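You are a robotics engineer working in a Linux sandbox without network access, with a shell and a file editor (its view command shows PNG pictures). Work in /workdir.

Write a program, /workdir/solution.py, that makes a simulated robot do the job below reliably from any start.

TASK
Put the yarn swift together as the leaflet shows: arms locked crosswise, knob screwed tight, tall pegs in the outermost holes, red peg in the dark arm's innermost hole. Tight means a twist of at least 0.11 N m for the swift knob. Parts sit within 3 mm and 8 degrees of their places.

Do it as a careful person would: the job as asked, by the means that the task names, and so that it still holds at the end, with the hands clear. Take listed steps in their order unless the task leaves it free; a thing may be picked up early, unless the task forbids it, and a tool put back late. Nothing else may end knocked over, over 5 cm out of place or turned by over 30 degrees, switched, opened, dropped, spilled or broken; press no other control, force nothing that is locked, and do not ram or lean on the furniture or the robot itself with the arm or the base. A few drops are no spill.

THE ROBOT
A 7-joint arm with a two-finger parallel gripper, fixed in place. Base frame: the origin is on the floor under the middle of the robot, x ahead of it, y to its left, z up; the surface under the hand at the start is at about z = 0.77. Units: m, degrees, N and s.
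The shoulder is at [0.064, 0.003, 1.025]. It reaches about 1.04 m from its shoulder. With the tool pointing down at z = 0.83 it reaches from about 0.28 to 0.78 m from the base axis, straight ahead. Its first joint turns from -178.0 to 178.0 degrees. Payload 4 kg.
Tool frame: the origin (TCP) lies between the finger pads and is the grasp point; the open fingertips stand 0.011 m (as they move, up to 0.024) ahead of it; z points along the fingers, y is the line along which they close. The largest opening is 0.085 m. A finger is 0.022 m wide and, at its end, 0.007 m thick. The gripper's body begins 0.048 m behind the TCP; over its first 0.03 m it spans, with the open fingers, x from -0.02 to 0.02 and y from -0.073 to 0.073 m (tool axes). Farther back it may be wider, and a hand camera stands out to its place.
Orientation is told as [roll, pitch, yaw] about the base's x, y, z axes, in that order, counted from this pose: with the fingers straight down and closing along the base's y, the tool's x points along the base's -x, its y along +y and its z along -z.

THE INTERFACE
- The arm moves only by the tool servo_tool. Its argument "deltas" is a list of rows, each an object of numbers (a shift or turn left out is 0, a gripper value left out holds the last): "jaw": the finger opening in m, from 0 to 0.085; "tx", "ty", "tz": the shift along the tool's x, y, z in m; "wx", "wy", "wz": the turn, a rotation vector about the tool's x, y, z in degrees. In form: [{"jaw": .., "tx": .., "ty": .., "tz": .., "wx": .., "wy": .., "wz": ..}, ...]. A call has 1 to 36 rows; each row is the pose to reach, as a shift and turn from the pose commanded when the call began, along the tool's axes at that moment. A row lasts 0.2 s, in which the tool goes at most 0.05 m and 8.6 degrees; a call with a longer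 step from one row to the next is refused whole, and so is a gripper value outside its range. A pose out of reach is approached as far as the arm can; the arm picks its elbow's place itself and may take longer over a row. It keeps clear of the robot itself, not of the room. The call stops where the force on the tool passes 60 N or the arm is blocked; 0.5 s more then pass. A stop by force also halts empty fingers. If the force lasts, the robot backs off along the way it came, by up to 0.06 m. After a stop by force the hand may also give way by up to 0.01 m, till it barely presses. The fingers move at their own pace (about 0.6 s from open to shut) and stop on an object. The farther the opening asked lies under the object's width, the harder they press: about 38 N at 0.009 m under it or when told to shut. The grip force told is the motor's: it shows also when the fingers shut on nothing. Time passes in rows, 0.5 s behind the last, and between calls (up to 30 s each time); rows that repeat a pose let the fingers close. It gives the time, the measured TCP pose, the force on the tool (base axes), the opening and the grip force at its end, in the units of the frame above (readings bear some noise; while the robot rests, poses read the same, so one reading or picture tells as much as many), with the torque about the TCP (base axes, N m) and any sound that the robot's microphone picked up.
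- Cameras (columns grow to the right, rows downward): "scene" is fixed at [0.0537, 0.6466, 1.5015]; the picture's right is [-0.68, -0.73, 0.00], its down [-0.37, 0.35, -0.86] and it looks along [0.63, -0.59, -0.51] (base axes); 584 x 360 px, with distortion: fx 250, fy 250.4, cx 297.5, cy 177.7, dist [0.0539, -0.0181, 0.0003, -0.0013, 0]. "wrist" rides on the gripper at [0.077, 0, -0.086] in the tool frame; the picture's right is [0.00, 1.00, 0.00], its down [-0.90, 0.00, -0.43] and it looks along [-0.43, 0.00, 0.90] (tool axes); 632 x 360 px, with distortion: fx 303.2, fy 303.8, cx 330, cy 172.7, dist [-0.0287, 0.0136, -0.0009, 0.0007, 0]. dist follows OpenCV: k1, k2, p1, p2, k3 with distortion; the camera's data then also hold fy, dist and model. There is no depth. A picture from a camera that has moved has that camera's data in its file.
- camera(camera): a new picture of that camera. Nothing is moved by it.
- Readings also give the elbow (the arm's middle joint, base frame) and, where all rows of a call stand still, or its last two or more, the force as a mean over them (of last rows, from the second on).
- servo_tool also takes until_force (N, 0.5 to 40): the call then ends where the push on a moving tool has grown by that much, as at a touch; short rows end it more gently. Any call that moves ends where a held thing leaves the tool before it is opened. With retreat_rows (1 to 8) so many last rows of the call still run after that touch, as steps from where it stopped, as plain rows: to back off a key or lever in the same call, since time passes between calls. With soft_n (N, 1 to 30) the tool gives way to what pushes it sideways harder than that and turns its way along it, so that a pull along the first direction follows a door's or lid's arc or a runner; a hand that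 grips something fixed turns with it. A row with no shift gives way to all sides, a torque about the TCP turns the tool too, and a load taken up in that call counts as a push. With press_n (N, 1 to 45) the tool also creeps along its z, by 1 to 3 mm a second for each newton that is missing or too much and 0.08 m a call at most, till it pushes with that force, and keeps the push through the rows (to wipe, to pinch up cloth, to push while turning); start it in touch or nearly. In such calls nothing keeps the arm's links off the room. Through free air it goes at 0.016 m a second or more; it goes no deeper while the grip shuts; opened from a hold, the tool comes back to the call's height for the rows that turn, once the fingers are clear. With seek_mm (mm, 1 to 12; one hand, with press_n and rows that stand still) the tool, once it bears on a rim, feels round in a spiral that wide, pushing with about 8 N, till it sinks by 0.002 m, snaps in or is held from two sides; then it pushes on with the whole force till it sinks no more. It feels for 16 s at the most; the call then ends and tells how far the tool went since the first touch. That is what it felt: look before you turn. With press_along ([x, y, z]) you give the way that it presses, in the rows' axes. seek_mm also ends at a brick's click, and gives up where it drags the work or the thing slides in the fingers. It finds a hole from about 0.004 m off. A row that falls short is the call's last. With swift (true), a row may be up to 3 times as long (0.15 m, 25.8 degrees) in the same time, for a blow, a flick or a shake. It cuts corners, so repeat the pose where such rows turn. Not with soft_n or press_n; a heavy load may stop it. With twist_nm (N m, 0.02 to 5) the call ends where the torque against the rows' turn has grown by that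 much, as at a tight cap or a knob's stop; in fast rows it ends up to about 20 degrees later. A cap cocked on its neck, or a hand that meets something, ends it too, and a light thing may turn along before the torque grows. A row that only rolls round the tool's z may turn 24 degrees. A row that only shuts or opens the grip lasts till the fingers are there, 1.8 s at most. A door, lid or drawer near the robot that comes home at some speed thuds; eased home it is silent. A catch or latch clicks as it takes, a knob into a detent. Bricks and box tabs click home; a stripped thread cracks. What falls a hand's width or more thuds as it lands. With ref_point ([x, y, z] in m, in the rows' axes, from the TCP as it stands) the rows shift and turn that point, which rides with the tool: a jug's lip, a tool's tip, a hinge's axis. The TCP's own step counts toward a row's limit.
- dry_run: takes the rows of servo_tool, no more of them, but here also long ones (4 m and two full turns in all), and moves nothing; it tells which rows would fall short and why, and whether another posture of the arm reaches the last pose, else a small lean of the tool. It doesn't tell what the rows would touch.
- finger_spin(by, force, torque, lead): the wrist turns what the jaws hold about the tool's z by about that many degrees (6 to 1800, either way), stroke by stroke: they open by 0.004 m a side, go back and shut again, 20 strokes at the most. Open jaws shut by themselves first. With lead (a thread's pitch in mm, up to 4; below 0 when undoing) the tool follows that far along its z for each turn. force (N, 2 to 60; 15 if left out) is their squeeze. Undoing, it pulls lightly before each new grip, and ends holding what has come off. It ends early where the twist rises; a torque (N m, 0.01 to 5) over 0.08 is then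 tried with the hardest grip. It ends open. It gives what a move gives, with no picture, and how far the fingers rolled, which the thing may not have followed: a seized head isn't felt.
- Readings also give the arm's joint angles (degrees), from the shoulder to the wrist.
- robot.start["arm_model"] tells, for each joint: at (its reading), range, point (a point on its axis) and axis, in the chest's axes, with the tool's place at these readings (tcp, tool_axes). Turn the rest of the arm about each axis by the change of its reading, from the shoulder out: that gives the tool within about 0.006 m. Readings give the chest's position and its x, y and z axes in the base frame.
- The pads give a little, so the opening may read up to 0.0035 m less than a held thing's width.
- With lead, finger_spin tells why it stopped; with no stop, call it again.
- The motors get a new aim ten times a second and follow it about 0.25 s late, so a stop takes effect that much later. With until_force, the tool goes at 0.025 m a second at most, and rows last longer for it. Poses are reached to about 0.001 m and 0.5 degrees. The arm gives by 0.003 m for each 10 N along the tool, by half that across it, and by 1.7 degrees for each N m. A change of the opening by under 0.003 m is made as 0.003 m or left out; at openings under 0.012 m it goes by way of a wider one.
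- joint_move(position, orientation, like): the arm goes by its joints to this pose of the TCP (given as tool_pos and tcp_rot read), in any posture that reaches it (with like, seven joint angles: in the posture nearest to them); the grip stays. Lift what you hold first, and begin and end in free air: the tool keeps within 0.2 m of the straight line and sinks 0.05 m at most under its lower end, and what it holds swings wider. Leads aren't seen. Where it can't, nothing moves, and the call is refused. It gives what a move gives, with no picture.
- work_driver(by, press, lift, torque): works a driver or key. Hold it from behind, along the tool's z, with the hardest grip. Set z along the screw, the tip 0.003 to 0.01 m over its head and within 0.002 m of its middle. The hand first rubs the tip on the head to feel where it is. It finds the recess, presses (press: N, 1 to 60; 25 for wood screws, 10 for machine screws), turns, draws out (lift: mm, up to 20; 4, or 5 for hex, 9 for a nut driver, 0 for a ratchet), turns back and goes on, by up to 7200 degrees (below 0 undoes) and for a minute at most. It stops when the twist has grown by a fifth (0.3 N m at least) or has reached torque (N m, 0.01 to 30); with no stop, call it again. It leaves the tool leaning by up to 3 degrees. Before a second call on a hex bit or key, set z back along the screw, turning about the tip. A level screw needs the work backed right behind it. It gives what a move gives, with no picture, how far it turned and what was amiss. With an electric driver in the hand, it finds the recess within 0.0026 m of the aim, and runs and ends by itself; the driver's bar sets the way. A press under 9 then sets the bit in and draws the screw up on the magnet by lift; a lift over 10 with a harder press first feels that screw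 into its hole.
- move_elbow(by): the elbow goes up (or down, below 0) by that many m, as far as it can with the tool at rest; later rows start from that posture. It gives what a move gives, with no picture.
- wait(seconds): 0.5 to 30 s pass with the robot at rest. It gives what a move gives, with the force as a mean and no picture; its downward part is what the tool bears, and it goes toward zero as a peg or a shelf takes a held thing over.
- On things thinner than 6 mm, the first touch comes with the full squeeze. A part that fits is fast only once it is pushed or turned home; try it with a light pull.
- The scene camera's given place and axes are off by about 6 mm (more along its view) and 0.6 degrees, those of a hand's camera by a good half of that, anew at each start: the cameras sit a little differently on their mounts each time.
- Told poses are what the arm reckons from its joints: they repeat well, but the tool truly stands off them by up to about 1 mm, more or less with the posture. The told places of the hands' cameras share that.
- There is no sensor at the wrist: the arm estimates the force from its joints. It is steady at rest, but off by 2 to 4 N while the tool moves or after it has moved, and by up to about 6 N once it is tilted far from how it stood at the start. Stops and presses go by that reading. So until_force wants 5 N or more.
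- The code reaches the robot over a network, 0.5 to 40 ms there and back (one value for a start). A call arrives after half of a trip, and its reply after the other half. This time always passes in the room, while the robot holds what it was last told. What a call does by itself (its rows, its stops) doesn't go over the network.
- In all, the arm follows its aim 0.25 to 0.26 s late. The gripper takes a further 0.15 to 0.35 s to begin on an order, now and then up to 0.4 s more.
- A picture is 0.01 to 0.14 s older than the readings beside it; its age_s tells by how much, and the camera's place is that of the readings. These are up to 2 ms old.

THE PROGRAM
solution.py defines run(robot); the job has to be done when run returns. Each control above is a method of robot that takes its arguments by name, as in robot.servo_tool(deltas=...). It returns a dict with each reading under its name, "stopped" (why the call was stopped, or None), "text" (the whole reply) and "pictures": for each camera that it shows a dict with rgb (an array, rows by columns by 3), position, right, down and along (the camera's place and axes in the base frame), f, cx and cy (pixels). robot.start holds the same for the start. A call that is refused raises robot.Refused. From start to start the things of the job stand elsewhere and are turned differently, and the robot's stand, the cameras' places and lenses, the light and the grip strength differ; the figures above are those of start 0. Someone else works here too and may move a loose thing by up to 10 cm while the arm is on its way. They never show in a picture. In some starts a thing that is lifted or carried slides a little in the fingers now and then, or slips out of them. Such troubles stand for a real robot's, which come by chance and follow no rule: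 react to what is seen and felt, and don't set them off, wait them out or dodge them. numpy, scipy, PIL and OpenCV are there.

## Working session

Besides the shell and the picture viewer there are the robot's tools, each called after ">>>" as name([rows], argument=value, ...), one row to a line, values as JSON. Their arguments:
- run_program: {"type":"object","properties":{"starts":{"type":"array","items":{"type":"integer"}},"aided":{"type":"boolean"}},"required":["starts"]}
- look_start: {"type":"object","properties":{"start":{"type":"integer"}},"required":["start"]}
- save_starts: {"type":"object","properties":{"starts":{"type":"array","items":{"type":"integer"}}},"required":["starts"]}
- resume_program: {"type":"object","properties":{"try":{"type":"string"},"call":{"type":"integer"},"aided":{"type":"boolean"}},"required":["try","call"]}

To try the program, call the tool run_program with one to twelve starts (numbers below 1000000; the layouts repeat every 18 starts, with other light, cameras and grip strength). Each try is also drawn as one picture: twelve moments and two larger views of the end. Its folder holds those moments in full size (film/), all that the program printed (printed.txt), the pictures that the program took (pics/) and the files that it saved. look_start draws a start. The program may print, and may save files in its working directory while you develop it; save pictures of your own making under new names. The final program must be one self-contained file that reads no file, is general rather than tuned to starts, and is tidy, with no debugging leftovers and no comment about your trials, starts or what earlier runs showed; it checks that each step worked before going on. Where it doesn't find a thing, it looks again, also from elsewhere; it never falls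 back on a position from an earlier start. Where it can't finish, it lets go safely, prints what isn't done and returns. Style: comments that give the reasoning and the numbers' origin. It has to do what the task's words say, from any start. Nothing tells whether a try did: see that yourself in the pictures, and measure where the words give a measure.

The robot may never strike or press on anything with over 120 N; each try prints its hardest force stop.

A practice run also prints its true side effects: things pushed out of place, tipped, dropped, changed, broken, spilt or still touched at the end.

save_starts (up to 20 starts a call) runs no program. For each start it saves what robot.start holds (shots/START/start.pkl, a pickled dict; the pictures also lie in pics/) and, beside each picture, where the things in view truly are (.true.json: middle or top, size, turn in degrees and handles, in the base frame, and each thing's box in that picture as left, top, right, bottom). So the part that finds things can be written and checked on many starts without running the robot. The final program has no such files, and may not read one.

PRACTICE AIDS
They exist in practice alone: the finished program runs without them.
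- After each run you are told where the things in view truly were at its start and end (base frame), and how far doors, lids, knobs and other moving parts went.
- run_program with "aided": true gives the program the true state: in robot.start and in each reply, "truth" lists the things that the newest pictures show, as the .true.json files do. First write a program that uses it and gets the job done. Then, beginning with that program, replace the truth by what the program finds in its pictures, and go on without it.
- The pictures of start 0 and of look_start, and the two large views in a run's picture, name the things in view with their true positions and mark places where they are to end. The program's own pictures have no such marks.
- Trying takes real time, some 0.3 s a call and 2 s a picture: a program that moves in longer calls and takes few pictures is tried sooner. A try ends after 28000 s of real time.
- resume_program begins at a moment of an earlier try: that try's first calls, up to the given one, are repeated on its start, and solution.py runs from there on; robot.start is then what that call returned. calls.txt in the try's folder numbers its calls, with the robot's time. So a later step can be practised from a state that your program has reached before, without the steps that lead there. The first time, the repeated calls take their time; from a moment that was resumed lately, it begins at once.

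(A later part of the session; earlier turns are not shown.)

```bash
cd /workdir && cat src/a_base.py | sed -n 60,100p; cat src/b_shapes.py src/c_vision.py
```

```text
    step[:3, :3] = cv2.Rodrigues(np.array(change[3:], float))[0]
    return pose @ step


def raised(pose, by):
    return frame(by * UP) @ pose


def unit(angle):
    """The level unit vector at that bearing."""
    return np.array([np.cos(np.radians(angle)), np.sin(np.radians(angle))])


def bearing(vector):
    return np.degrees(np.arctan2(vector[1], vector[0]))


def wrap(angle, period=360):
    return (angle + period / 2) % period - period / 2


def tilt(pose):
    """The angle between the pose's z and the vertical."""
    return np.degrees(np.arccos(np.clip(pose[2, 2], -1, 1)))


def toppled(pose):
    return tilt(pose) > 45


def apart(a, b):
    """Level distance between two poses."""
    return np.linalg.norm(a[:2, 3] - b[:2, 3])


# ---------------------------------------------------------------- shapes

def line(a, b, spacing):
    """Points along a straight edge, and its direction at each."""
    run = np.subtract(b, a)
    count = max(1, int(np.linalg.norm(run) / spacing))
    return a + (np.arange(count)[:, None] + 0.5) / count * run, np.tile(run / np.linalg.norm(run), (count, 1))


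def ring(x, r, z, a=np.arange(20) * np.pi / 10):
    """Points at the angles a (rad) on a level circle round (x, 0, z), and its direction at each."""
    return np.c_[x + r * np.cos(a), r * np.sin(a), z + 0 * a], np.c_[-np.sin(a), np.cos(a), 0 * a]


class Turned:
    """A body of revolution about z, given by its section as (radius, height) in mm.

    The section runs from the underside outward, up, and inward again. A corner with a third
    number shows as a line even where it is no silhouette, in views up to that steep (degrees).
    """

    AXIS, SPACING = 2, 1.5 * MM

    def __init__(self, section):
        self.corners = np.array([c[:2] for c in section], float) * MM
        self.creases = np.radians([sum(c[2:]) for c in section])
        self.radius, self.height = self.corners.max(axis=0)
        # The section as a bitmap of 0.2 mm cells, a little shrunk so that it doesn't hide its own skin.
        cells = np.zeros((int(self.height / 2e-4) + 12, int(self.radius / 2e-4) + 12), np.uint8)
        outline = np.round(self.corners / 2e-4 + [0, 4]).astype(np.int32)
        self.cells = cv2.erode(cv2.fillPoly(cells, [outline], 1), np.ones((5, 5), np.uint8)) > 0

    def contains(self, points):
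        col = np.minimum(np.hypot(points[..., 0], points[..., 1]) / 2e-4, self.cells.shape[1] - 1)
        row = np.clip(points[..., 2] / 2e-4 + 4.5, 0, self.cells.shape[0] - 1)
        return self.cells[row.astype(int), col.astype(int)]

    def depth(self, lean):
        """How far the lowest point lies under the origin at that tilt."""
        return np.max(self.corners @ unit(lean - 90))

    def lines(self, eye):
        """Points and directions of the creases and of the silhouette as seen from eye."""
        away, toward = np.hypot(eye[0], eye[1]), np.arctan2(eye[1], eye[0])
        run = np.roll(self.corners, -1, axis=0) - self.corners
        pieces = []
        for k, ((r, h), (dr, dh)) in enumerate(zip(self.corners, run)):
            if r == 0:
                continue
            count = int(np.clip(2 * np.pi * r / self.SPACING, 20, 120))
            a = np.arange(count) * 2 * np.pi / count
            facing = [up * (away * np.cos(a - toward) - r) > out * (eye[2] - h) for out, up in (run[k - 1], run[k])]
            crease = np.arctan2(abs(eye[2] - h), away) <= self.creases[k]
            pieces.append(ring(0, r, h, a[facing[0] | facing[1] if crease else facing[0] ^ facing[1]]))
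            if dh > 0 and abs(cone := r + dr / dh * (eye[2] - h)) < away:
                for side in toward + np.arccos(cone / away) * np.array([-1, 1]):
                    out = np.array([np.cos(side), np.sin(side), 0])
                    pieces.append(line(r * out + h * UP, (r + dr) * out + (h + dh) * UP, self.SPACING))
        return [np.vstack(column) for column in zip(*pieces)]


class Bar:
    """An arm of the swift: x runs along it, and the origin lies under its middle."""

    AXIS = 0
    radius, HALF_WIDTH, height = 230 * MM, 16 * MM, 18 * MM
    HOLES = np.array([-210, -150, -90, 90, 150, 210]) * MM
    HOLE, BORE, NOTCH, BEVEL = 4.1 * MM, 5.5 * MM, 16.3 * MM, 1.5 * MM     # radii, half length, depth

    def __init__(self, notch_up):
        end, half, top = self.radius, self.HALF_WIDTH, self.height
        self.waist = (0, top / 2) if notch_up else (top / 2, top)    # what the notch leaves of the height
        pieces = []
        for side in (-1, 1):
            for z, waist in zip((0, top), self.waist):
                pieces += [line((side * end, -half, z), (side * end, half, z), 2 * MM),
                           line((-self.NOTCH, side * half, waist), (self.NOTCH, side * half, waist), 4 * MM)]
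                pieces += [line((side * self.NOTCH, y, z), (side * end, y, z), 4 * MM) for y in (-half, half)]
            if notch_up:
                for x, z in ((self.NOTCH, top / 2), (self.NOTCH, top - self.BEVEL), (self.NOTCH + self.BEVEL, top)):
                    pieces.append(line((side * x, -half, z), (side * x, half, z), 3 * MM))
        pieces += [ring(x, self.HOLE, z) for x in self.HOLES for z in (1 * MM, top - 1 * MM)]
        pieces += [ring(0, self.BORE + self.BEVEL, self.waist[1]), ring(0, self.BORE, self.waist[1] - self.BEVEL),
                   ring(0, self.BORE, self.waist[0] + self.BEVEL)]
        self.points, self.directions = map(np.vstack, zip(*pieces))

    def contains(self, points):
        x, y, z = np.abs(points[..., 0]), np.abs(points[..., 1]), points[..., 2]
        skin = 0.3 * MM
        low, high = (np.where(x < self.NOTCH + self.BEVEL, w, full) for w, full in zip(self.waist, (0, self.height)))
        solid = (x < self.radius - skin) & (y < self.HALF_WIDTH - skin) & (z > low + skin) & (z < high - skin)
        mouth = skin + np.maximum(z - high + self.BEVEL, 0)
        in_hole = (x > 0.06) & (np.hypot(wrap(x - 0.09, 0.06), y) < self.HOLE + mouth)
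        return solid & ~in_hole & (np.hypot(x, y) > self.BORE + mouth)

    def lines(self, eye):
        return self.points, self.directions


class Stack:
    """Several (shape, pose) members that move as one, upright about z."""

    AXIS = 2

    def __init__(self, members):
        self.members = members
        self.radius = max(shape.radius for shape, _ in members)
        self.height = max(pose[2, 3] + shape.height for shape, pose in members)

    def lines(self, eye):
        pieces = [(pose, *shape.lines(carry(inverse(pose), eye))) for shape, pose in self.members]
        return (np.vstack([carry(pose, points) for pose, points, _ in pieces]),
                np.vstack([directions @ pose[:3, :3].T for pose, _, directions in pieces]))


def solids(bodies):
    """The (shape, pose) bodies with each stack taken apart."""
    return [(member, pose @ place) for shape, pose in bodies
            for member, place in getattr(shape, "members", [(shape, np.eye(4))])]


@functools.cache
def filling(shape):
    """Points about 6 mm apart that fill the shape, for judging clearance."""
    level = np.arange(0, shape.radius, 6 * MM)
    level = np.r_[-level[:0:-1], level]
    heights = np.linspace(MM, shape.height - MM, int(shape.height / (6 * MM)) + 1)
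    grid = np.stack(np.meshgrid(level, level, heights), axis=-1).reshape(-1, 3)
    return grid[shape.contains(grid)]


def washer(height):
    return Turned([(5.3, 1), (6.3, 0), (24.8, 0), (25.7, 1), (25.8, height - 1, 90), (24.9, height, 90),
                   (6.3, height, 90), (5.3, height - 1, 90)])


def peg(length):
    return Turned([(0, 0), (2.4, 0), (3.9, 3.5), (3.9, 17), (7.9, 17, 90), (7.9, length - 22), (6.1, length - 16, 20),
                   (8.1, length - 7, 20), (5, length, 90), (0, length)])


# The parts' measures, taken from close pictures of the hand camera.
FOOT = Turned([(0, 0), (76.1, 0), (76.7, 11), (74, 12, 90), (73.8, 18), (73, 21.3), (60, 26), (34, 28), (27, 42),
               (27.3, 50, 90), (4.9, 50, 90), (4.9, 91.5), (4, 92), (4, 103.5), (3.3, 105.5), (0, 105.5)])
KNOB = Turned([(4, 6), (4, 0, 90), (10.5, 0, 90), (10.5, 6.5), (11.3, 6.5), (17.4, 11.5), (18, 22), (14.8, 29.7, 90),
               (8, 31), (0, 31), (0, 6)])
DISC, COLLAR = washer(12), washer(10)
LIGHT_ARM, DARK_ARM = Bar(notch_up=True), Bar(notch_up=False)
TALL_PEG, RED_PEG = peg(125), peg(65)


# ---------------------------------------------------------------- pictures

# Limits for support(): an outline on a real part scores 0.5 to 0.9, one on wood grain or clutter under 0.3.
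SEEN, SURE = 0.35, 0.45


def sample(image, spots, how=cv2.INTER_LINEAR):
    """The image's values at a two-dimensional array of (column, row) spots."""
    return cv2.remap(image, np.ascontiguousarray(spots, np.float32), None, how,
                     borderMode=cv2.BORDER_REPLICATE)


def grey(rgb):
    return cv2.transform(rgb, np.full((1, 3), 1 / 3))


def faint_slope(rgb):
    """The change per pixel that noise and wood grain reach: about 2 % of the brightness."""
    return 0.6 + 0.015 * cv2.blur(grey(rgb), (5, 5))


def grain(rgb):
    """A vector at twice the gradient's angle: 1 long on a clear edge, nothing on average over clutter."""
    gx, gy = (cv2.Sobel(rgb, -1, k, 1 - k, scale=1 / 8) for k in (1, 0))
    xx, yy, xy = grey(gx * gx), grey(gy * gy), grey(gx * gy)
    total = xx + yy + faint_slope(rgb) ** 2
    return cv2.merge([(xx - yy) / total, 2 * xy / total])


def told_eye(picture):
    """The camera's pose as the picture tells it, with its rounded axes made square again."""
    left, _, right = np.linalg.svd(np.array([picture[k] for k in ("right", "down", "along")]).T)
    eye = frame(picture["position"])
    eye[:3, :3] = left @ right
    return eye


def fingertip(jaw):
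    """How far the fingertips stand ahead of the TCP: they swing forward on an arc, between the two given values."""
    return np.interp(jaw, [0.016, 0.032, 0.050, 0.068, 0.085], [0.0245, 0.0237, 0.0212, 0.017, 0.011])


def finger_back(jaw, z):
    """The outer side of a finger and its links at the tool's z, from the 7 mm tip to the gripper's given span."""
    behind = fingertip(jaw) - z
    back = jaw / 2 + np.interp(behind, [0, 0.035, 0.048], [0.007, 0.015, 0.031])
    return np.maximum(back, np.interp(z, [-0.06, -0.02], [0.073, 0]))


def unhidden(points, eye, bodies):
    """Which points have none of the (shape, pose) bodies between them and the eye."""
    free = np.ones(len(points), bool)
    for shape, pose in solids(bodies):
        start = carry(inverse(pose), points)
        ray = carry(inverse(pose), eye) - start
        # Only the stretch of each ray between the body's underside and its top can be blocked.
        rise = np.where(np.abs(ray[:, 2]) < 1e-6, 1e-6, ray[:, 2])
        ends = np.clip((np.array([[0], [shape.height]]) - start[:, 2]) / rise, 0, 1)
        near, far = ends.min(axis=0), ends.max(axis=0)
        share = near[:, None] + (far - near)[:, None] * np.linspace(0.02, 1, 40) ** 1.5
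        free &= ~shape.contains(start[:, None] + share[..., None] * ray[:, None]).any(axis=1)
    return free


def runs_across(shape, directions):
    return np.abs(directions[:, shape.AXIS]) < 0.98


# A shape's visible lines: points in its own axes, their pixels, the lines' normals in the
# picture, and which of them run across the shape's length.
Outline = collections.namedtuple("Outline", "points spots normals across")


class View:
    """One undistorted picture of the hand camera with the tool's pose at that moment."""

    def __init__(self, picture, tool, mount, jaw):
        self.tool, self.mount, self.jaw = tool, mount, jaw
        self.load = []                    # (shape, pose in the tool) of what the fingers hold
        self.focal = np.array([picture["f"], picture.get("fy", picture["f"])])
        self.middle = np.array([picture["cx"], picture["cy"]])
        self.lens = np.array([[self.focal[0], 0, self.middle[0]], [0, self.focal[1], self.middle[1]], [0, 0, 1]])
        self.extent = np.array(picture["rgb"].shape[1::-1])
        spots, _ = cv2.initUndistortRectifyMap(self.lens, np.array(picture.get("dist", [0] * 5), float), None,
                                               self.lens, tuple(self.extent), cv2.CV_32FC2)
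        self.rgb = sample(cv2.GaussianBlur(picture["rgb"].astype(np.float32), (0, 0), 0.7), spots, cv2.INTER_CUBIC)
        self.bright = np.percentile(grey(self.rgb), 75)
        self.faint = faint_slope(self.rgb)
        self.grain = grain(self.rgb)

    @property
    def eye(self):
        return self.tool @ self.mount

    def from_hand(self):
        """The same picture in the tool's axes, for measuring what the fingers hold."""
        view = copy.copy(self)
        view.tool, view.load = np.eye(4), []
        return view

    def pixels(self, seen):
        """Pixels of points that are given in the camera's axes."""
        return seen[..., :2] / np.maximum(seen[..., 2:], 0.01) * self.focal + self.middle

    def project(self, points):
        return self.pixels(carry(inverse(self.eye), points))

    def shows(self, points):
        """Which points lie in the picture and not behind the gripper."""
        spots = self.project(points)
        shown = np.all((spots > 3) & (spots < self.extent - 4), axis=-1)
        eye, points = self.mount[:3, 3], carry(inverse(self.tool), points)
        for x in (0.012, 0.0, -0.012):     # the fingers' two faces and their middle
            share = (eye[0] - x) / np.maximum(eye[0] - points[..., 0], 1e-6)
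            _, y, z = np.moveaxis(eye + share[..., None] * (points - eye), -1, 0)
            inner = np.minimum(self.jaw / 2 - 0.001, np.interp(z, [-0.045, -0.015], [0.012, 0.042]))
            outer = finger_back(self.jaw, z) + 0.003
            finger = (z < fingertip(self.jaw) + 0.002) & (inner < np.abs(y)) & (np.abs(y) < outer)
            shown &= ~((share < 1) & finger)
        return shown

    def unblocked(self):
        """The pixels through which the camera sees past the gripper."""
        rays = (np.dstack(np.meshgrid(*map(np.arange, self.extent))) - self.middle) / self.focal
        return self.shows(carry(self.eye, np.dstack([rays, np.ones(rays.shape[:2])]))).astype(np.uint8)

    def laid_flat(self, corner, spacing, count):
        """The picture on a level square grid that begins at corner, and where on it anything is seen."""
        grid = inverse(self.eye)[:3] @ [[spacing, 0, corner[0]], [0, spacing, corner[1]], [0, 0, corner[2]], [0, 0, 1]]
        laid, shown = (cv2.warpPerspective(image, self.lens @ grid, (count, count), borderMode=cv2.BORDER_REPLICATE,
                                           flags=cv2.INTER_LINEAR | cv2.WARP_INVERSE_MAP)
                       for image in (self.rgb, self.unblocked))
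        ahead = np.add.outer(grid[2, 1] * np.arange(count), grid[2, 0] * np.arange(count) + grid[2, 2]) > 0
        return laid, shown * ahead

    def outline(self, shape, pose, others=()):
        eye = self.eye[:3, 3]
        points, directions = shape.lines(carry(inverse(pose), eye))
        bodies = [(shape, pose), *others] + [(held, self.tool @ grip) for held, grip in self.load]
        shown = np.flatnonzero(self.shows(carry(pose, points)))
        shown = shown[unhidden(carry(pose, points[shown]), eye, bodies)]
        points, directions = points[shown], directions[shown]
        spots = self.project(carry(pose, points))
        along = self.project(carry(pose, points + 1e-4 * directions)) - spots
        along /= np.linalg.norm(along, axis=1, keepdims=True) + 1e-12
        return Outline(points, spots, along[:, ::-1] * [1, -1], runs_across(shape, directions))

    def nearest_edges(self, spots, normals, reach):
        """For each spot, the best edge within reach pixels along its normal, and a weight."""
        offsets = np.arange(-reach - 1, reach + 1.01, 0.5)
        line = spots[:, None] + normals[:, None] * offsets[:, None]
        aside = (normals[:, ::-1] * [1, -1])[:, None]
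        colour = sum(sample(self.rgb, line + k * aside, cv2.INTER_CUBIC) for k in (-1, 0, 1)) / 3
        slope = np.sqrt(np.mean((colour[:, 2:] - colour[:, :-2]) ** 2, axis=2))
        before, here, after, offsets = slope[:, :-2], slope[:, 1:-1], slope[:, 2:], offsets[2:-2]
        strength = here / (here + 2 * sample(self.faint, spots[:, None]))
        strength *= (here >= before) & (here >= after)
        best = np.argmax(strength * np.exp(-0.5 * (offsets / reach) ** 2), axis=1)
        before, here, after, strength = (a[np.arange(len(best)), best] for a in (before, here, after, strength))
        offset = offsets[best] + 0.25 * (before - after) / np.minimum(before - 2 * here + after, -1e-6) * (strength > 0)
        return spots + normals * offset[:, None], strength ** 2


def support(views, shape, pose, others=()):
    """How well the shape's lines lie on edges: 0 over clutter or out of sight, 1 at best.

    Lines across the shape count double, since the long ones also match where it is shifted lengthwise.
    """
    agree, across = [np.zeros(5)], [np.ones(5, bool)]
    for view in views:
        seen = view.outline(shape, pose, others)
        if len(seen.spots):
            agree.append(((sample(view.grain, seen.spots[None])[0] @ [1, 1j]) / (seen.normals @ [1, 1j]) ** 2).real)
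            across.append(seen.across)
    agree, across = np.concatenate(agree), np.concatenate(across)
    return (agree.mean() + agree[across].mean()) / 2


def fit(views, shape, pose, slack, others=(), reaches=(4, 3, 2, 1.5, 1.5), axes=None, mount_slack=None):
    """Moves the pose till the shape's lines lie on the pictures' edges.

    slack tells how far the pose may be off along and about the axes, by default its own (mm,
    degrees). With mount_slack, the camera's place on the hand is fitted too, and set in the views.
    """
    scale = np.array([MM] * 3 + [np.radians(1)] * 3)
    spread = np.r_[slack * scale, (mount_slack or [0] * 6) * scale]
    free = np.flatnonzero(spread)
    axes = pose if axes is None else axes
    start, mount, change = inverse(axes) @ pose, views[0].mount, np.zeros(12)
    for reach in reaches:
        found = []
        for view in views:
            points, spots, normals, _ = view.outline(shape, pose, others)
            if len(points):
                found.append((view, points, normals, *view.nearest_edges(spots, normals, reach)))
        if not found:
            break

        def misses(probe):
            into_camera, moved = inverse(nudged(mount, probe[6:])), nudged(axes, probe[:6]) @ start
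            return np.concatenate([
                np.sum((view.pixels(carry(into_camera @ inverse(view.tool) @ moved, points)) - edges) * normals, axis=1)
                for view, points, normals, edges, _ in found])

        miss = misses(change)
        slopes = np.array([misses(change + 1e-3 * spread * np.eye(12)[k]) - miss for k in free]).T / 1e-3
        strength = np.concatenate([f[-1] for f in found])
        state, step = change[free] / spread[free], np.zeros(len(free))
        for _ in range(6):
            # Cauchy weights drop stray edges. Neighbouring points err alike, so each counts as a
            # measurement of only about a pixel.
            weight = strength / (1 + ((miss + slopes @ step) / (reach / 4)) ** 2)
            step = -np.linalg.solve(slopes.T * weight @ slopes + np.eye(len(free)), slopes.T * weight @ miss + state)
        change[free] += step * spread[free]
        pose = nudged(axes, change[:6]) @ start
        for view in views:
            view.mount = nudged(mount, change[6:])
    return pose


def guesses(views, shape, stances, middle, span, count):
    """The likeliest poses within span of middle: stances (poses over the origin), shifted.

    The pictures are laid flat at the heights of the lines that the shape shows from above, and
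    their grain is matched with those lines at every place at once.
    """
    depth = min(np.linalg.norm(view.eye[:3, 3] - [*middle, TABLE]) for view in views)
    fine = min(depth, 0.36) / views[0].focal[0]          # what a pixel covers
    pool = 3 if shape.radius > 0.1 else 2
    reach = int(max(shape.radius, shape.height) / (fine * pool)) + 2
    half = int(span / (fine * pool)) + reach
    cells, corner = 2 * half + 1, middle - (pool * half + (pool - 1) / 2) * fine

    @functools.cache
    def flat(level):
        total, seen = 0, 0
        for view in views:
            laid, shown = view.laid_flat([*corner, level], fine, pool * cells)
            shown = shown[::pool, ::pool]
            pooled = cv2.resize(grain(laid), (cells, cells), interpolation=cv2.INTER_AREA)
            total = total + pooled.view(np.complex64)[..., 0] * shown
            seen = seen + shown
        return total / (seen + np.float32(0.3))

    best, chosen = np.full((cells, cells), -np.inf), np.zeros((cells, cells), int)
    for k, stance in enumerate(stances):
        above = stance[:3, 3] + 10 * UP
        points, directions = shape.lines(carry(inverse(stance), above))
        shown = unhidden(carry(stance, points), above, [(shape, stance)])
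        across = runs_across(shape, directions[shown])
        weights = 1 / len(across) + across / across.sum()
        points, directions = carry(stance, points[shown]), directions[shown] @ stance[:3, :3].T
        levels = np.round((points[:, 2] - points[:, 2].max()) / 0.006)
        score = 0
        for level in np.unique(levels):
            mine = levels == level
            if mine.mean() > 0.07:
                cols, rows = (reach - np.round(points[mine, :2] / (fine * pool))).astype(int).T
                lines = np.zeros((2 * reach + 1,) * 2, np.complex64)
                np.add.at(lines, (rows, cols), -np.conj(directions[mine, :2] @ [1, 1j]) ** 2 * weights[mine])
                score = score + fftconvolve(flat(round(np.median(points[mine, 2]), 3)), lines, "same").real
        chosen[score > best] = k
        best = np.maximum(best, score)
    best, chosen = (a[reach:-reach, reach:-reach] for a in (best, chosen))
    rows, cols = np.nonzero(best == maximum_filter(best, 7))
    order = np.argsort(-best[rows, cols])[:count]
    places = middle + (np.c_[cols, rows][order] - half + reach) * fine * pool
    return [frame([*place, 0]) @ stances[k] for place, k in zip(places, chosen[rows, cols][order])]


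def colour(views, shape, pose, others=()):
    """The middle colour inside the shape's outline, as a share of the picture's brighter parts.

    Glare bleaches brass and varnish, so of the pictures with a good view the most vivid one counts.
    """
    spots = [view.outline(shape, pose, others).spots for view in views]
    colours = [np.median(sample(view.rgb, (s + s.mean(axis=0))[None] / 2)[0], axis=0) / view.bright
               for view, s in zip(views, spots) if len(s) > max(map(len, spots)) / 2]
    return min(colours, key=lambda rgb: rgb.min() / (rgb.max() + 1e-6))
```

```bash
cd /workdir && cat src/e_bench.py
```

```text
# ---------------------------------------------------------------- the things on the table

BOARD, REST = 0.026, 0.020                # heights of the peg board and of the arms' rest
HUB, SPINDLE_TIP = 0.050, 0.1055          # heights of the foot's shoulder and tip, as in its section
ARMS_TOP = HUB + DISC.height + Bar.height
PIN = 0.017                               # how deep a peg goes into its hole
NEARBY = 0.14                             # how far a close search reaches: things may be moved by 0.1 m


@dataclasses.dataclass(eq=False)
class Part:
    """A piece of the swift. Heights are those of its underside over the table, in m."""

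    name: str
    shape: object
    looks_right: object                   # a test of its red, green and blue
    laid_out: float                       # its height where it waits
    width: float = 0.0                    # what the gripper reads when it holds it
    pinch: float = 0.0                    # where the fingertips end, over its underside
    pitch: float = 0.0                    # the tool's pitch for holding it
    seated: float = 0.0                   # its height in the finished swift
    entry: float = SPINDLE_TIP            # its height as it meets the spindle or its hole
    let_go: float = 0.0                   # how far over its seat it is released
    rests: tuple = (0,)                   # the tilts at which it can come to rest, if need be leaning on a neighbour
    upset: bool = False                   # whether it may have fallen, and so may lie anywhere and anyhow
    misses: tuple = ()                    # (its supposed pose, tool pose) for each vain try to take it
    snags: tuple = ()                     # tool poses at which something went wrong while it was held
    pose: object = None                   # where it was last seen, while it is loose
    seat: object = None                   # its pose in the swift's axes, once it is in place

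    @property
    def is_arm(self):
        return isinstance(self.shape, Bar)

    @property
    def is_peg(self):
        return self.shape in (TALL_PEG, RED_PEG)


def parts_in_order():
    """The parts in the leaflet's order. The colour limits lie midway between the parts that could be mixed up.

    Pegs are released 3.5 mm high, because one that is pressed onto the springy arm sets the others
    rattling; the knob stands 7 mm high on the top of its thread. A tall peg is held with the
    camera tipped low, from where its pin shows.
    """
    arm = dict(laid_out=REST, width=0.032, pinch=0.001, seated=HUB + DISC.height)
    flat = dict(laid_out=BOARD, width=0.051, pinch=0.002, rests=(0, 28))
    pin = dict(laid_out=BOARD - PIN, width=0.016, seated=ARMS_TOP - PIN, entry=ARMS_TOP, let_go=0.0035, rests=(0, 90))
    return [
        Part("brass disc", DISC, lambda r, g, b: b < 0.68 * g, seated=HUB, **flat),
        Part("light arm", LIGHT_ARM, lambda r, g, b: r + g + b > 2.1, **arm),
        Part("dark arm", DARK_ARM, lambda r, g, b: r + g + b < 2.1, **arm),
        Part("white collar", COLLAR, lambda r, g, b: b > 0.68 * g, seated=ARMS_TOP, **flat),
        Part("knob", KNOB, lambda r, g, b: g > 1.3 * r, BOARD, 0.036, 0.0065, seated=0.0915, let_go=0.007,
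             rests=(0, 54, 90, 180)),
        *[Part("tall peg", TALL_PEG, lambda r, g, b: 0.5 * r < g < 1.3 * r and r + g + b > 1.5,
               pinch=0.07, pitch=-18, **pin) for _ in range(4)],
        Part("red peg", RED_PEG, lambda r, g, b: g < 0.5 * r, pinch=0.031, **pin)]


def centre(shape, pose):
    return carry(pose, shape.height / 2 * UP)


def resting(shape, level, yaw, lean):
    """A pose with the shape's middle over the origin, in which it rests at that tilt on a surface of that height."""
    middle = centre(shape, frame(yaw=yaw, pitch=lean))
    return frame([*-middle[:2], TABLE + level + (shape.depth(lean) if lean else 0)], yaw, lean)


def vantage(spot, height):
    """A tool pose from which the camera looks down at the spot.

    The camera looks straight down at a pitch of 25 degrees, 0.04 m beyond and 0.11 m over the TCP.
    The hand stays within 0.6 m of the robot, short of what stands at the back of the table.
    """
    out, way = np.linalg.norm(spot), unit(bearing(spot))
    stand = np.clip(out - 0.04, 0.33, 0.6)
    pitch = 22 + np.degrees(np.arctan2(out - 0.04 - stand, height + 0.11 - TABLE))
    return within_reach(tool_frame([*stand * way, height], outward(spot), np.clip(pitch, 0, 38)))


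class Bench:
    """Knows where the things are, keeps that up to date, and steers the hand clear of them."""

    def __init__(self, hand):
        self.hand = hand
        self.parts = parts_in_order()
        # The foot with all that sits on it. Its x runs along the light arm.
        self.swift = Part("foot", FOOT, lambda r, g, b: True, 0.0)
        self.cross = 45.0                 # the bearing at which the light arm is laid
        self.backdrop = np.zeros((0, 3))
        self.board = None                 # the middle of the peg board's top, x pointing away from the row of pegs
        self.before_pegs = []             # pictures of the table from before any peg was lifted

    def loose(self):
        return [part for part in self.parts if part.seat is None and part is not self.hand.held]

    def has_cross(self):
        return all(part.seat is not None for part in self.parts if part.is_arm)

    def set_seat(self, part, seat):
        part.seat, part.pose = seat, None
        self.swift.shape = Stack([(FOOT, np.eye(4))] + [(p.shape, p.seat) for p in self.parts if p.seat is not None])

    def bodies(self, but=()):
        """(shape, pose) of each thing whose place is known."""
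        known = [(p.shape, p.pose) for p in self.loose() if p.pose is not None and p not in but]
        if self.swift.pose is not None and self.swift not in but:
            known += [(FOOT, self.swift.pose)]
            known += [(p.shape, self.swift.pose @ p.seat) for p in self.parts if p.seat is not None and p not in but]
        return known

    def mark_backdrop(self):
        """The leaflet stands behind the foot and leans back: a slope that starts at the cross's rim is kept clear."""
        side, up = (a.ravel() for a in np.meshgrid(np.arange(-0.3, 0.3, 0.01), np.arange(0, 0.28, 0.008)))
        self.backdrop = self.swift.pose[:3, 3] + np.c_[0.21 + 0.7 * up, side, up]

    def behind_swift(self, place):
        """Whether the place lies on or behind the leaflet, whose lower edge is within 0.1 m of the slope's."""
        return np.any((self.backdrop[:, 0] + 0.1 < place[0]) & (np.abs(self.backdrop[:, 1] - place[1]) < 0.01))

    def mark_board(self):
        """The peg board's middle lies 88 mm from the row of tall pegs, on the red peg's side."""
        *row, red = (part.pose[:2, 3] for part in self.parts if part.is_peg)
        middle = np.mean(row, axis=0)
        across = np.linalg.svd(row - middle)[2][1]
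        across *= np.sign(across @ (red - middle))
        self.board = frame([*middle + 0.088 * across, TABLE + BOARD], bearing(across))

    # -- moving among the things

    def buried(self, points):
        """How many of the points lie in the table or in the peg board, which measures 0.22 by 0.2 m."""
        top = TABLE
        if self.board is not None:
            top += BOARD * np.all(np.abs(carry(inverse(self.board), points)[:, :2]) < [0.112, 0.102], axis=1)
        return np.sum(points[:, 2] < top)

    def crowding(self, points, but=(), scale=0.007):
        """A function that tells how near points that ride with the tool come to things, summed over tool poses."""
        things = [carry(pose, filling(shape)) for shape, pose in self.bodies(but)]
        tree = cKDTree(np.vstack([self.backdrop, *things]))

        def measure(poses):
            gaps, _ = tree.query(np.vstack([carry(pose, points) for pose in poses]), distance_upper_bound=7 * scale)
            return np.sum(np.exp(-gaps / scale))
        return measure

    def travel(self, goal, jaw=None):
        """Goes up, across and down to the goal: as low as is clear, drawing back first where that helps."""
        hand = self.hand
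        crowding, least, best = self.crowding(hand.bulk(jaw or 0)), np.inf, None
        start, lowest = hand.aim, max(hand.aim[2, 3], goal[2, 3])
        for back, climb in itertools.product((0, 0.06, 0.12), np.arange(0, max(1.13 - lowest, 0.01), 0.02)):
            detour = 10 * climb + 3 * back
            if detour < least:
                up, over = (raised(pose, lowest + climb - pose[2, 3]) for pose in (start, goal))
                drawn = frame([min(goal[0, 3] - start[0, 3], 0) - back, 0, 0]) @ up if back else up
                way = [within_reach(pose, 0.705) for pose in route([start, up, drawn, over, goal], 0.03)]
                if (cost := detour + crowding(way)) < least:
                    least, best = cost, way
        hand.move(*best, jaw=jaw)

    def sidestep(self):
        """Draws the hand aside where the end of a lying part would otherwise catch under something as it rises."""
        hand = self.hand
        crowding = self.crowding(hand.bulk())

        def cost(shift):
            way = [*np.linspace(0, [*shift, 0], 4), *np.linspace([*shift, 0], [*shift, 0.08], 8)]
            return crowding([frame(step) @ hand.aim for step in way]) + 20 * np.linalg.norm(shift)

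        shifts = [length * unit(way) for length in (0, 0.04, 0.08) for way in range(0, 360, 30)]
        hand.move(frame([*min(shifts, key=cost), 0]) @ hand.aim, step=0.015)

    def look_from(self, pose):
        self.travel(pose, jaw=None if self.hand.held else 0.085)
        return self.hand.look()

    def overview(self, out=0.62, bearings=(-30, 0, 32)):
        """Pictures from high above. The usual three cover the table within reach."""
        self.hand.relax()
        return [self.look_from(vantage(out * unit(b), 1.12)) for b in bearings]

    # -- finding the things

    def settle(self, part, views, pose, shift=3, leeway=0):
        """Fits the part near the pose, and returns how well it matches there, and the pose.

        Only with leeway (mm and degrees) may it rise and tilt, as where it leans on something.
        """
        others = self.bodies(but=[part])
        lean = leeway + 0.5 * part.is_peg         # pegs have some play in their holes
        pose = fit(views, part.shape, pose, [shift, shift, leeway, lean, lean, 2], others,
                   reaches=(6, 6, 4, 3, 2, 1.5) if leeway else (6, 4, 2, 1.5), axes=frame(centre(part.shape, pose)))
        score = support(views, part.shape, pose, others) - 0.04 * bool(leeway)    # a freer fit has to be clearly better
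        if part.is_peg and toppled(pose) and any(view.shows(pose[:3, 3]) for view in self.before_pegs):
            # On wood of its own colour a peg loses about a quarter of its score. Any batten or board's
            # edge matches as well as that, but those did so before the peg fell.
            score += 0.14 - max(support(self.before_pegs, part.shape, pose), 0)
        return score, pose

    def follow(self, part, views, shift=3):
        """Brings the part's pose up to date; it must still be about where it was."""
        # A long part's end swings out of a fit's reach, so it is tried at several bearings.
        turns = (0, 3, -3, 6, -6, 10, -10) if part.shape.radius > 0.2 else [0]
        score, pose = max((self.settle(part, views, part.pose @ frame(yaw=turn), shift) for turn in turns),
                          key=lambda f: f[0])
        if score < (SURE if toppled(pose) else SEEN):
            raise Setback(f"the {part.name} is no longer where it was")
        part.pose = pose

    def stances(self, part):
        """The poses over the origin in which the part may be met, in groups that differ only in bearing."""
        # An arm looks alike after a half turn and the cross after a quarter, so one such period is searched.
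        period = 90 if self.has_cross() else 180
        yaws = self.cross + np.arange(-period / 2, period / 2, 1.5) if part.shape.radius > 0.2 else [0]
        ways = {(part.laid_out, 0)} if part.is_peg else {(part.laid_out, 0), (0, 0)}
        if part.upset:
            ways |= {(part.seated, 0), *itertools.product((0, BOARD, HUB, ARMS_TOP), part.rests)}
        for level, lean in ways:
            # A lying part looks much alike either way round, so no group holds opposite bearings.
            for group in np.arange(0, 360, 4).reshape(3, -1) if lean % 180 else [yaws]:
                yield [resting(part.shape, level, yaw, lean) for yaw in group]

    def candidates(self, part, views, middle, span):
        """(score, pose) for each place near middle where the part may be, the best first."""
        count, leeways = (5, (0, 10)) if part.upset else (12, [0])
        found = []
        for stances in self.stances(part):
            for guess, leeway in itertools.product(guesses(views, part.shape, stances, middle, span, count), leeways):
                score, pose = self.settle(part, views, guess, leeway=leeway)
                # A pose that has misled before, with its axis within 17 degrees and 15 mm, gives way to others.
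                score -= 0.05 * sum(np.all(np.abs(pose - doubt)[:3, 2:] < [0.3, 0.015]) for doubt, _ in part.misses)
                if score > SEEN and self.is_plausible(part, views, pose):
                    found.append((score, pose))
        return sorted(found, key=lambda f: -f[0])

    def is_plausible(self, part, views, pose):
        """Whether a match has the part's colour, is in good view, and stands where a part can."""
        others, points = self.bodies(but=[part]), carry(pose, filling(FOOT if part is self.swift else part.shape))

        def share_inside(probes):
            return sum(shape.contains(carry(inverse(place), probes)).mean() for shape, place in others)

        # The leaflet's drawings can pass for small parts, and clutter beyond the hand's reach for a lying one.
        middle = points.mean(axis=0)
        if (self.behind_swift(middle) and not part.is_arm) or (toppled(pose) and np.linalg.norm(middle[:2]) > 0.82):
            return False
        # It can neither lie in another thing nor hover.
        if share_inside(points) > 0.02:
            return False
        if toppled(pose) or pose[2, 3] > TABLE + part.laid_out + MM:
            if not (self.buried(under := points - 0.012 * UP) or share_inside(under)):
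                return False
        if part.upset:
            # Among so many ways to lie, some scrap of an outline always fits.
            if max((view.shows(points) & unhidden(points, view.eye[:3, 3], others)).mean() for view in views) < 0.6:
                return False
        elif any(apart(pose, place) < 0.025 for _, place in others):
            return False
        return part.looks_right(*colour(views, part.shape, pose, others))

    def locate(self, part, views, spot):
        """The part's pose near the spot, or None."""
        found = self.candidates(part, views, spot, NEARBY)
        if found and part.upset:
            # Edges all around may have crowded out the right stance, so the best place is searched by itself.
            found += self.candidates(part, views, centre(part.shape, found[0][1])[:2], 0.015)
        score, pose = max(found, key=lambda f: f[0], default=(0, None))
        return pose if score > SURE else None

    def find(self, things):
        """Finds the things anew: from high above first, then each likely place from close by.

        The pose of a thing that is nowhere to be seen stays unknown.
        """
        last = {part: part.pose for part in things}
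        for part in things:
            part.pose = None
        # The later rounds look from nearer and from farther out.
        for places in ((), (0.42, (55, 18, -18, -55)), (0.72, (-45, -15, 15, 45))):
            wide, close = self.overview(*places), []
            # What is hard to make out comes last, when the places of the rest are ruled out.
            for part in sorted((p for p in things if p.pose is None), key=lambda p: (p.upset, p.shape is TALL_PEG)):
                for lead in self.leads(part, last[part], wide):
                    spot = centre(part.shape, lead)[:2]
                    part.pose = self.locate(part, self.close_views(spot, close), spot)
                    if part.pose is not None:
                        break
                part.upset |= part.pose is None and last[part] is not None and part is not self.swift
            if all(part.pose is not None for part in things):
                break

    def leads(self, part, last, wide):
        """Poses near which a missing part is worth a close look.

        From afar a tall peg is faint and glare bleaches an arm, but both are likely to be near their
        kind. What has rolled under the cross shows only through the gaps between its arms.
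        """
        if last is not None and part.upset:
            yield last
            if self.has_cross() and self.swift.pose is not None:
                gaps = [self.swift.pose @ frame([*0.18 * unit(yaw), 0]) for yaw in range(45, 360, 90)]
                yield from sorted(gaps, key=lambda gap: apart(gap, last))[:3]
        if part.shape is TALL_PEG or part.is_arm:
            kind = [p for p in self.loose() if (p.is_peg, p.is_arm) == (part.is_peg, part.is_arm)]
            yield from [p.pose for p in kind if p.pose is not None]
        within_arm = np.array([0.55, 0.0]), 0.6        # a square over all of the table that the arm reaches
        places = []
        for _, pose in self.candidates(part, wide, *within_arm):
            if len(places) < 3 and all(apart(pose, place) > NEARBY / 2 for place in places):
                places.append(pose)
        yield from places

    def close_views(self, spot, taken):
        """Three close pictures from around the spot, which also tell heights. taken keeps such sets for reuse."""
        for middle, views in taken:
            if np.linalg.norm(middle - spot) < 0.09:
                return views
        views = [self.look_from(vantage(spot + 0.055 * unit(outward(spot) + side), 1.0)) for side in (90, 210, 330)]
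        taken.append((spot, views))
        return views

    def require(self, things):
        for part in things:
            if part.pose is None:
                raise Setback(f"the {part.name} is nowhere to be seen")

    def refind_swift(self):
        """Seeks the swift near where it was, without turning what the hand holds. Tells whether it is there."""
        spot, yaw = self.swift.pose[:2, 3], angles(self.hand.aim)[3]
        views = [self.look_from(within_reach(tool_frame([*spot - 0.06 * unit(yaw + side), 1.09], yaw, 0)))
                 for side in (50, -50)]
        found = self.candidates(self.swift, views, spot, NEARBY)
        if found:
            self.swift.pose = found[0][1]
        return bool(found)

    def calibrate(self):
        """Finds the camera's true place on the hand from five pictures of the foot from different sides."""
        spot, foot = self.swift.pose[:2, 3], self.swift.pose
        views = []
        for height, turn, pitch in ((0.23, 0, 0), (0.16, 0, 18), (0.155, -110, 0), (0.155, 0, 0), (0.155, 110, 0)):
            self.hand.move(tool_frame([*spot, TABLE + height], outward(spot) + turn, pitch))
            views.append(self.hand.look())
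        # The slacks are the errors given for the told camera, with some to spare.
        foot = fit(views, FOOT, foot, [5, 5, 0, 0, 0, 0], reaches=(10, 8, 6, 4, 3, 2, 1.5, 1.5),
                   mount_slack=[4, 4, 6, 0.4, 0.4, 0.4])
        if min(support([view], FOOT, foot) for view in views) < SURE:
            raise Setback("the foot is no longer where it was")
        self.hand.mount, self.swift.pose = views[0].mount, foot
```

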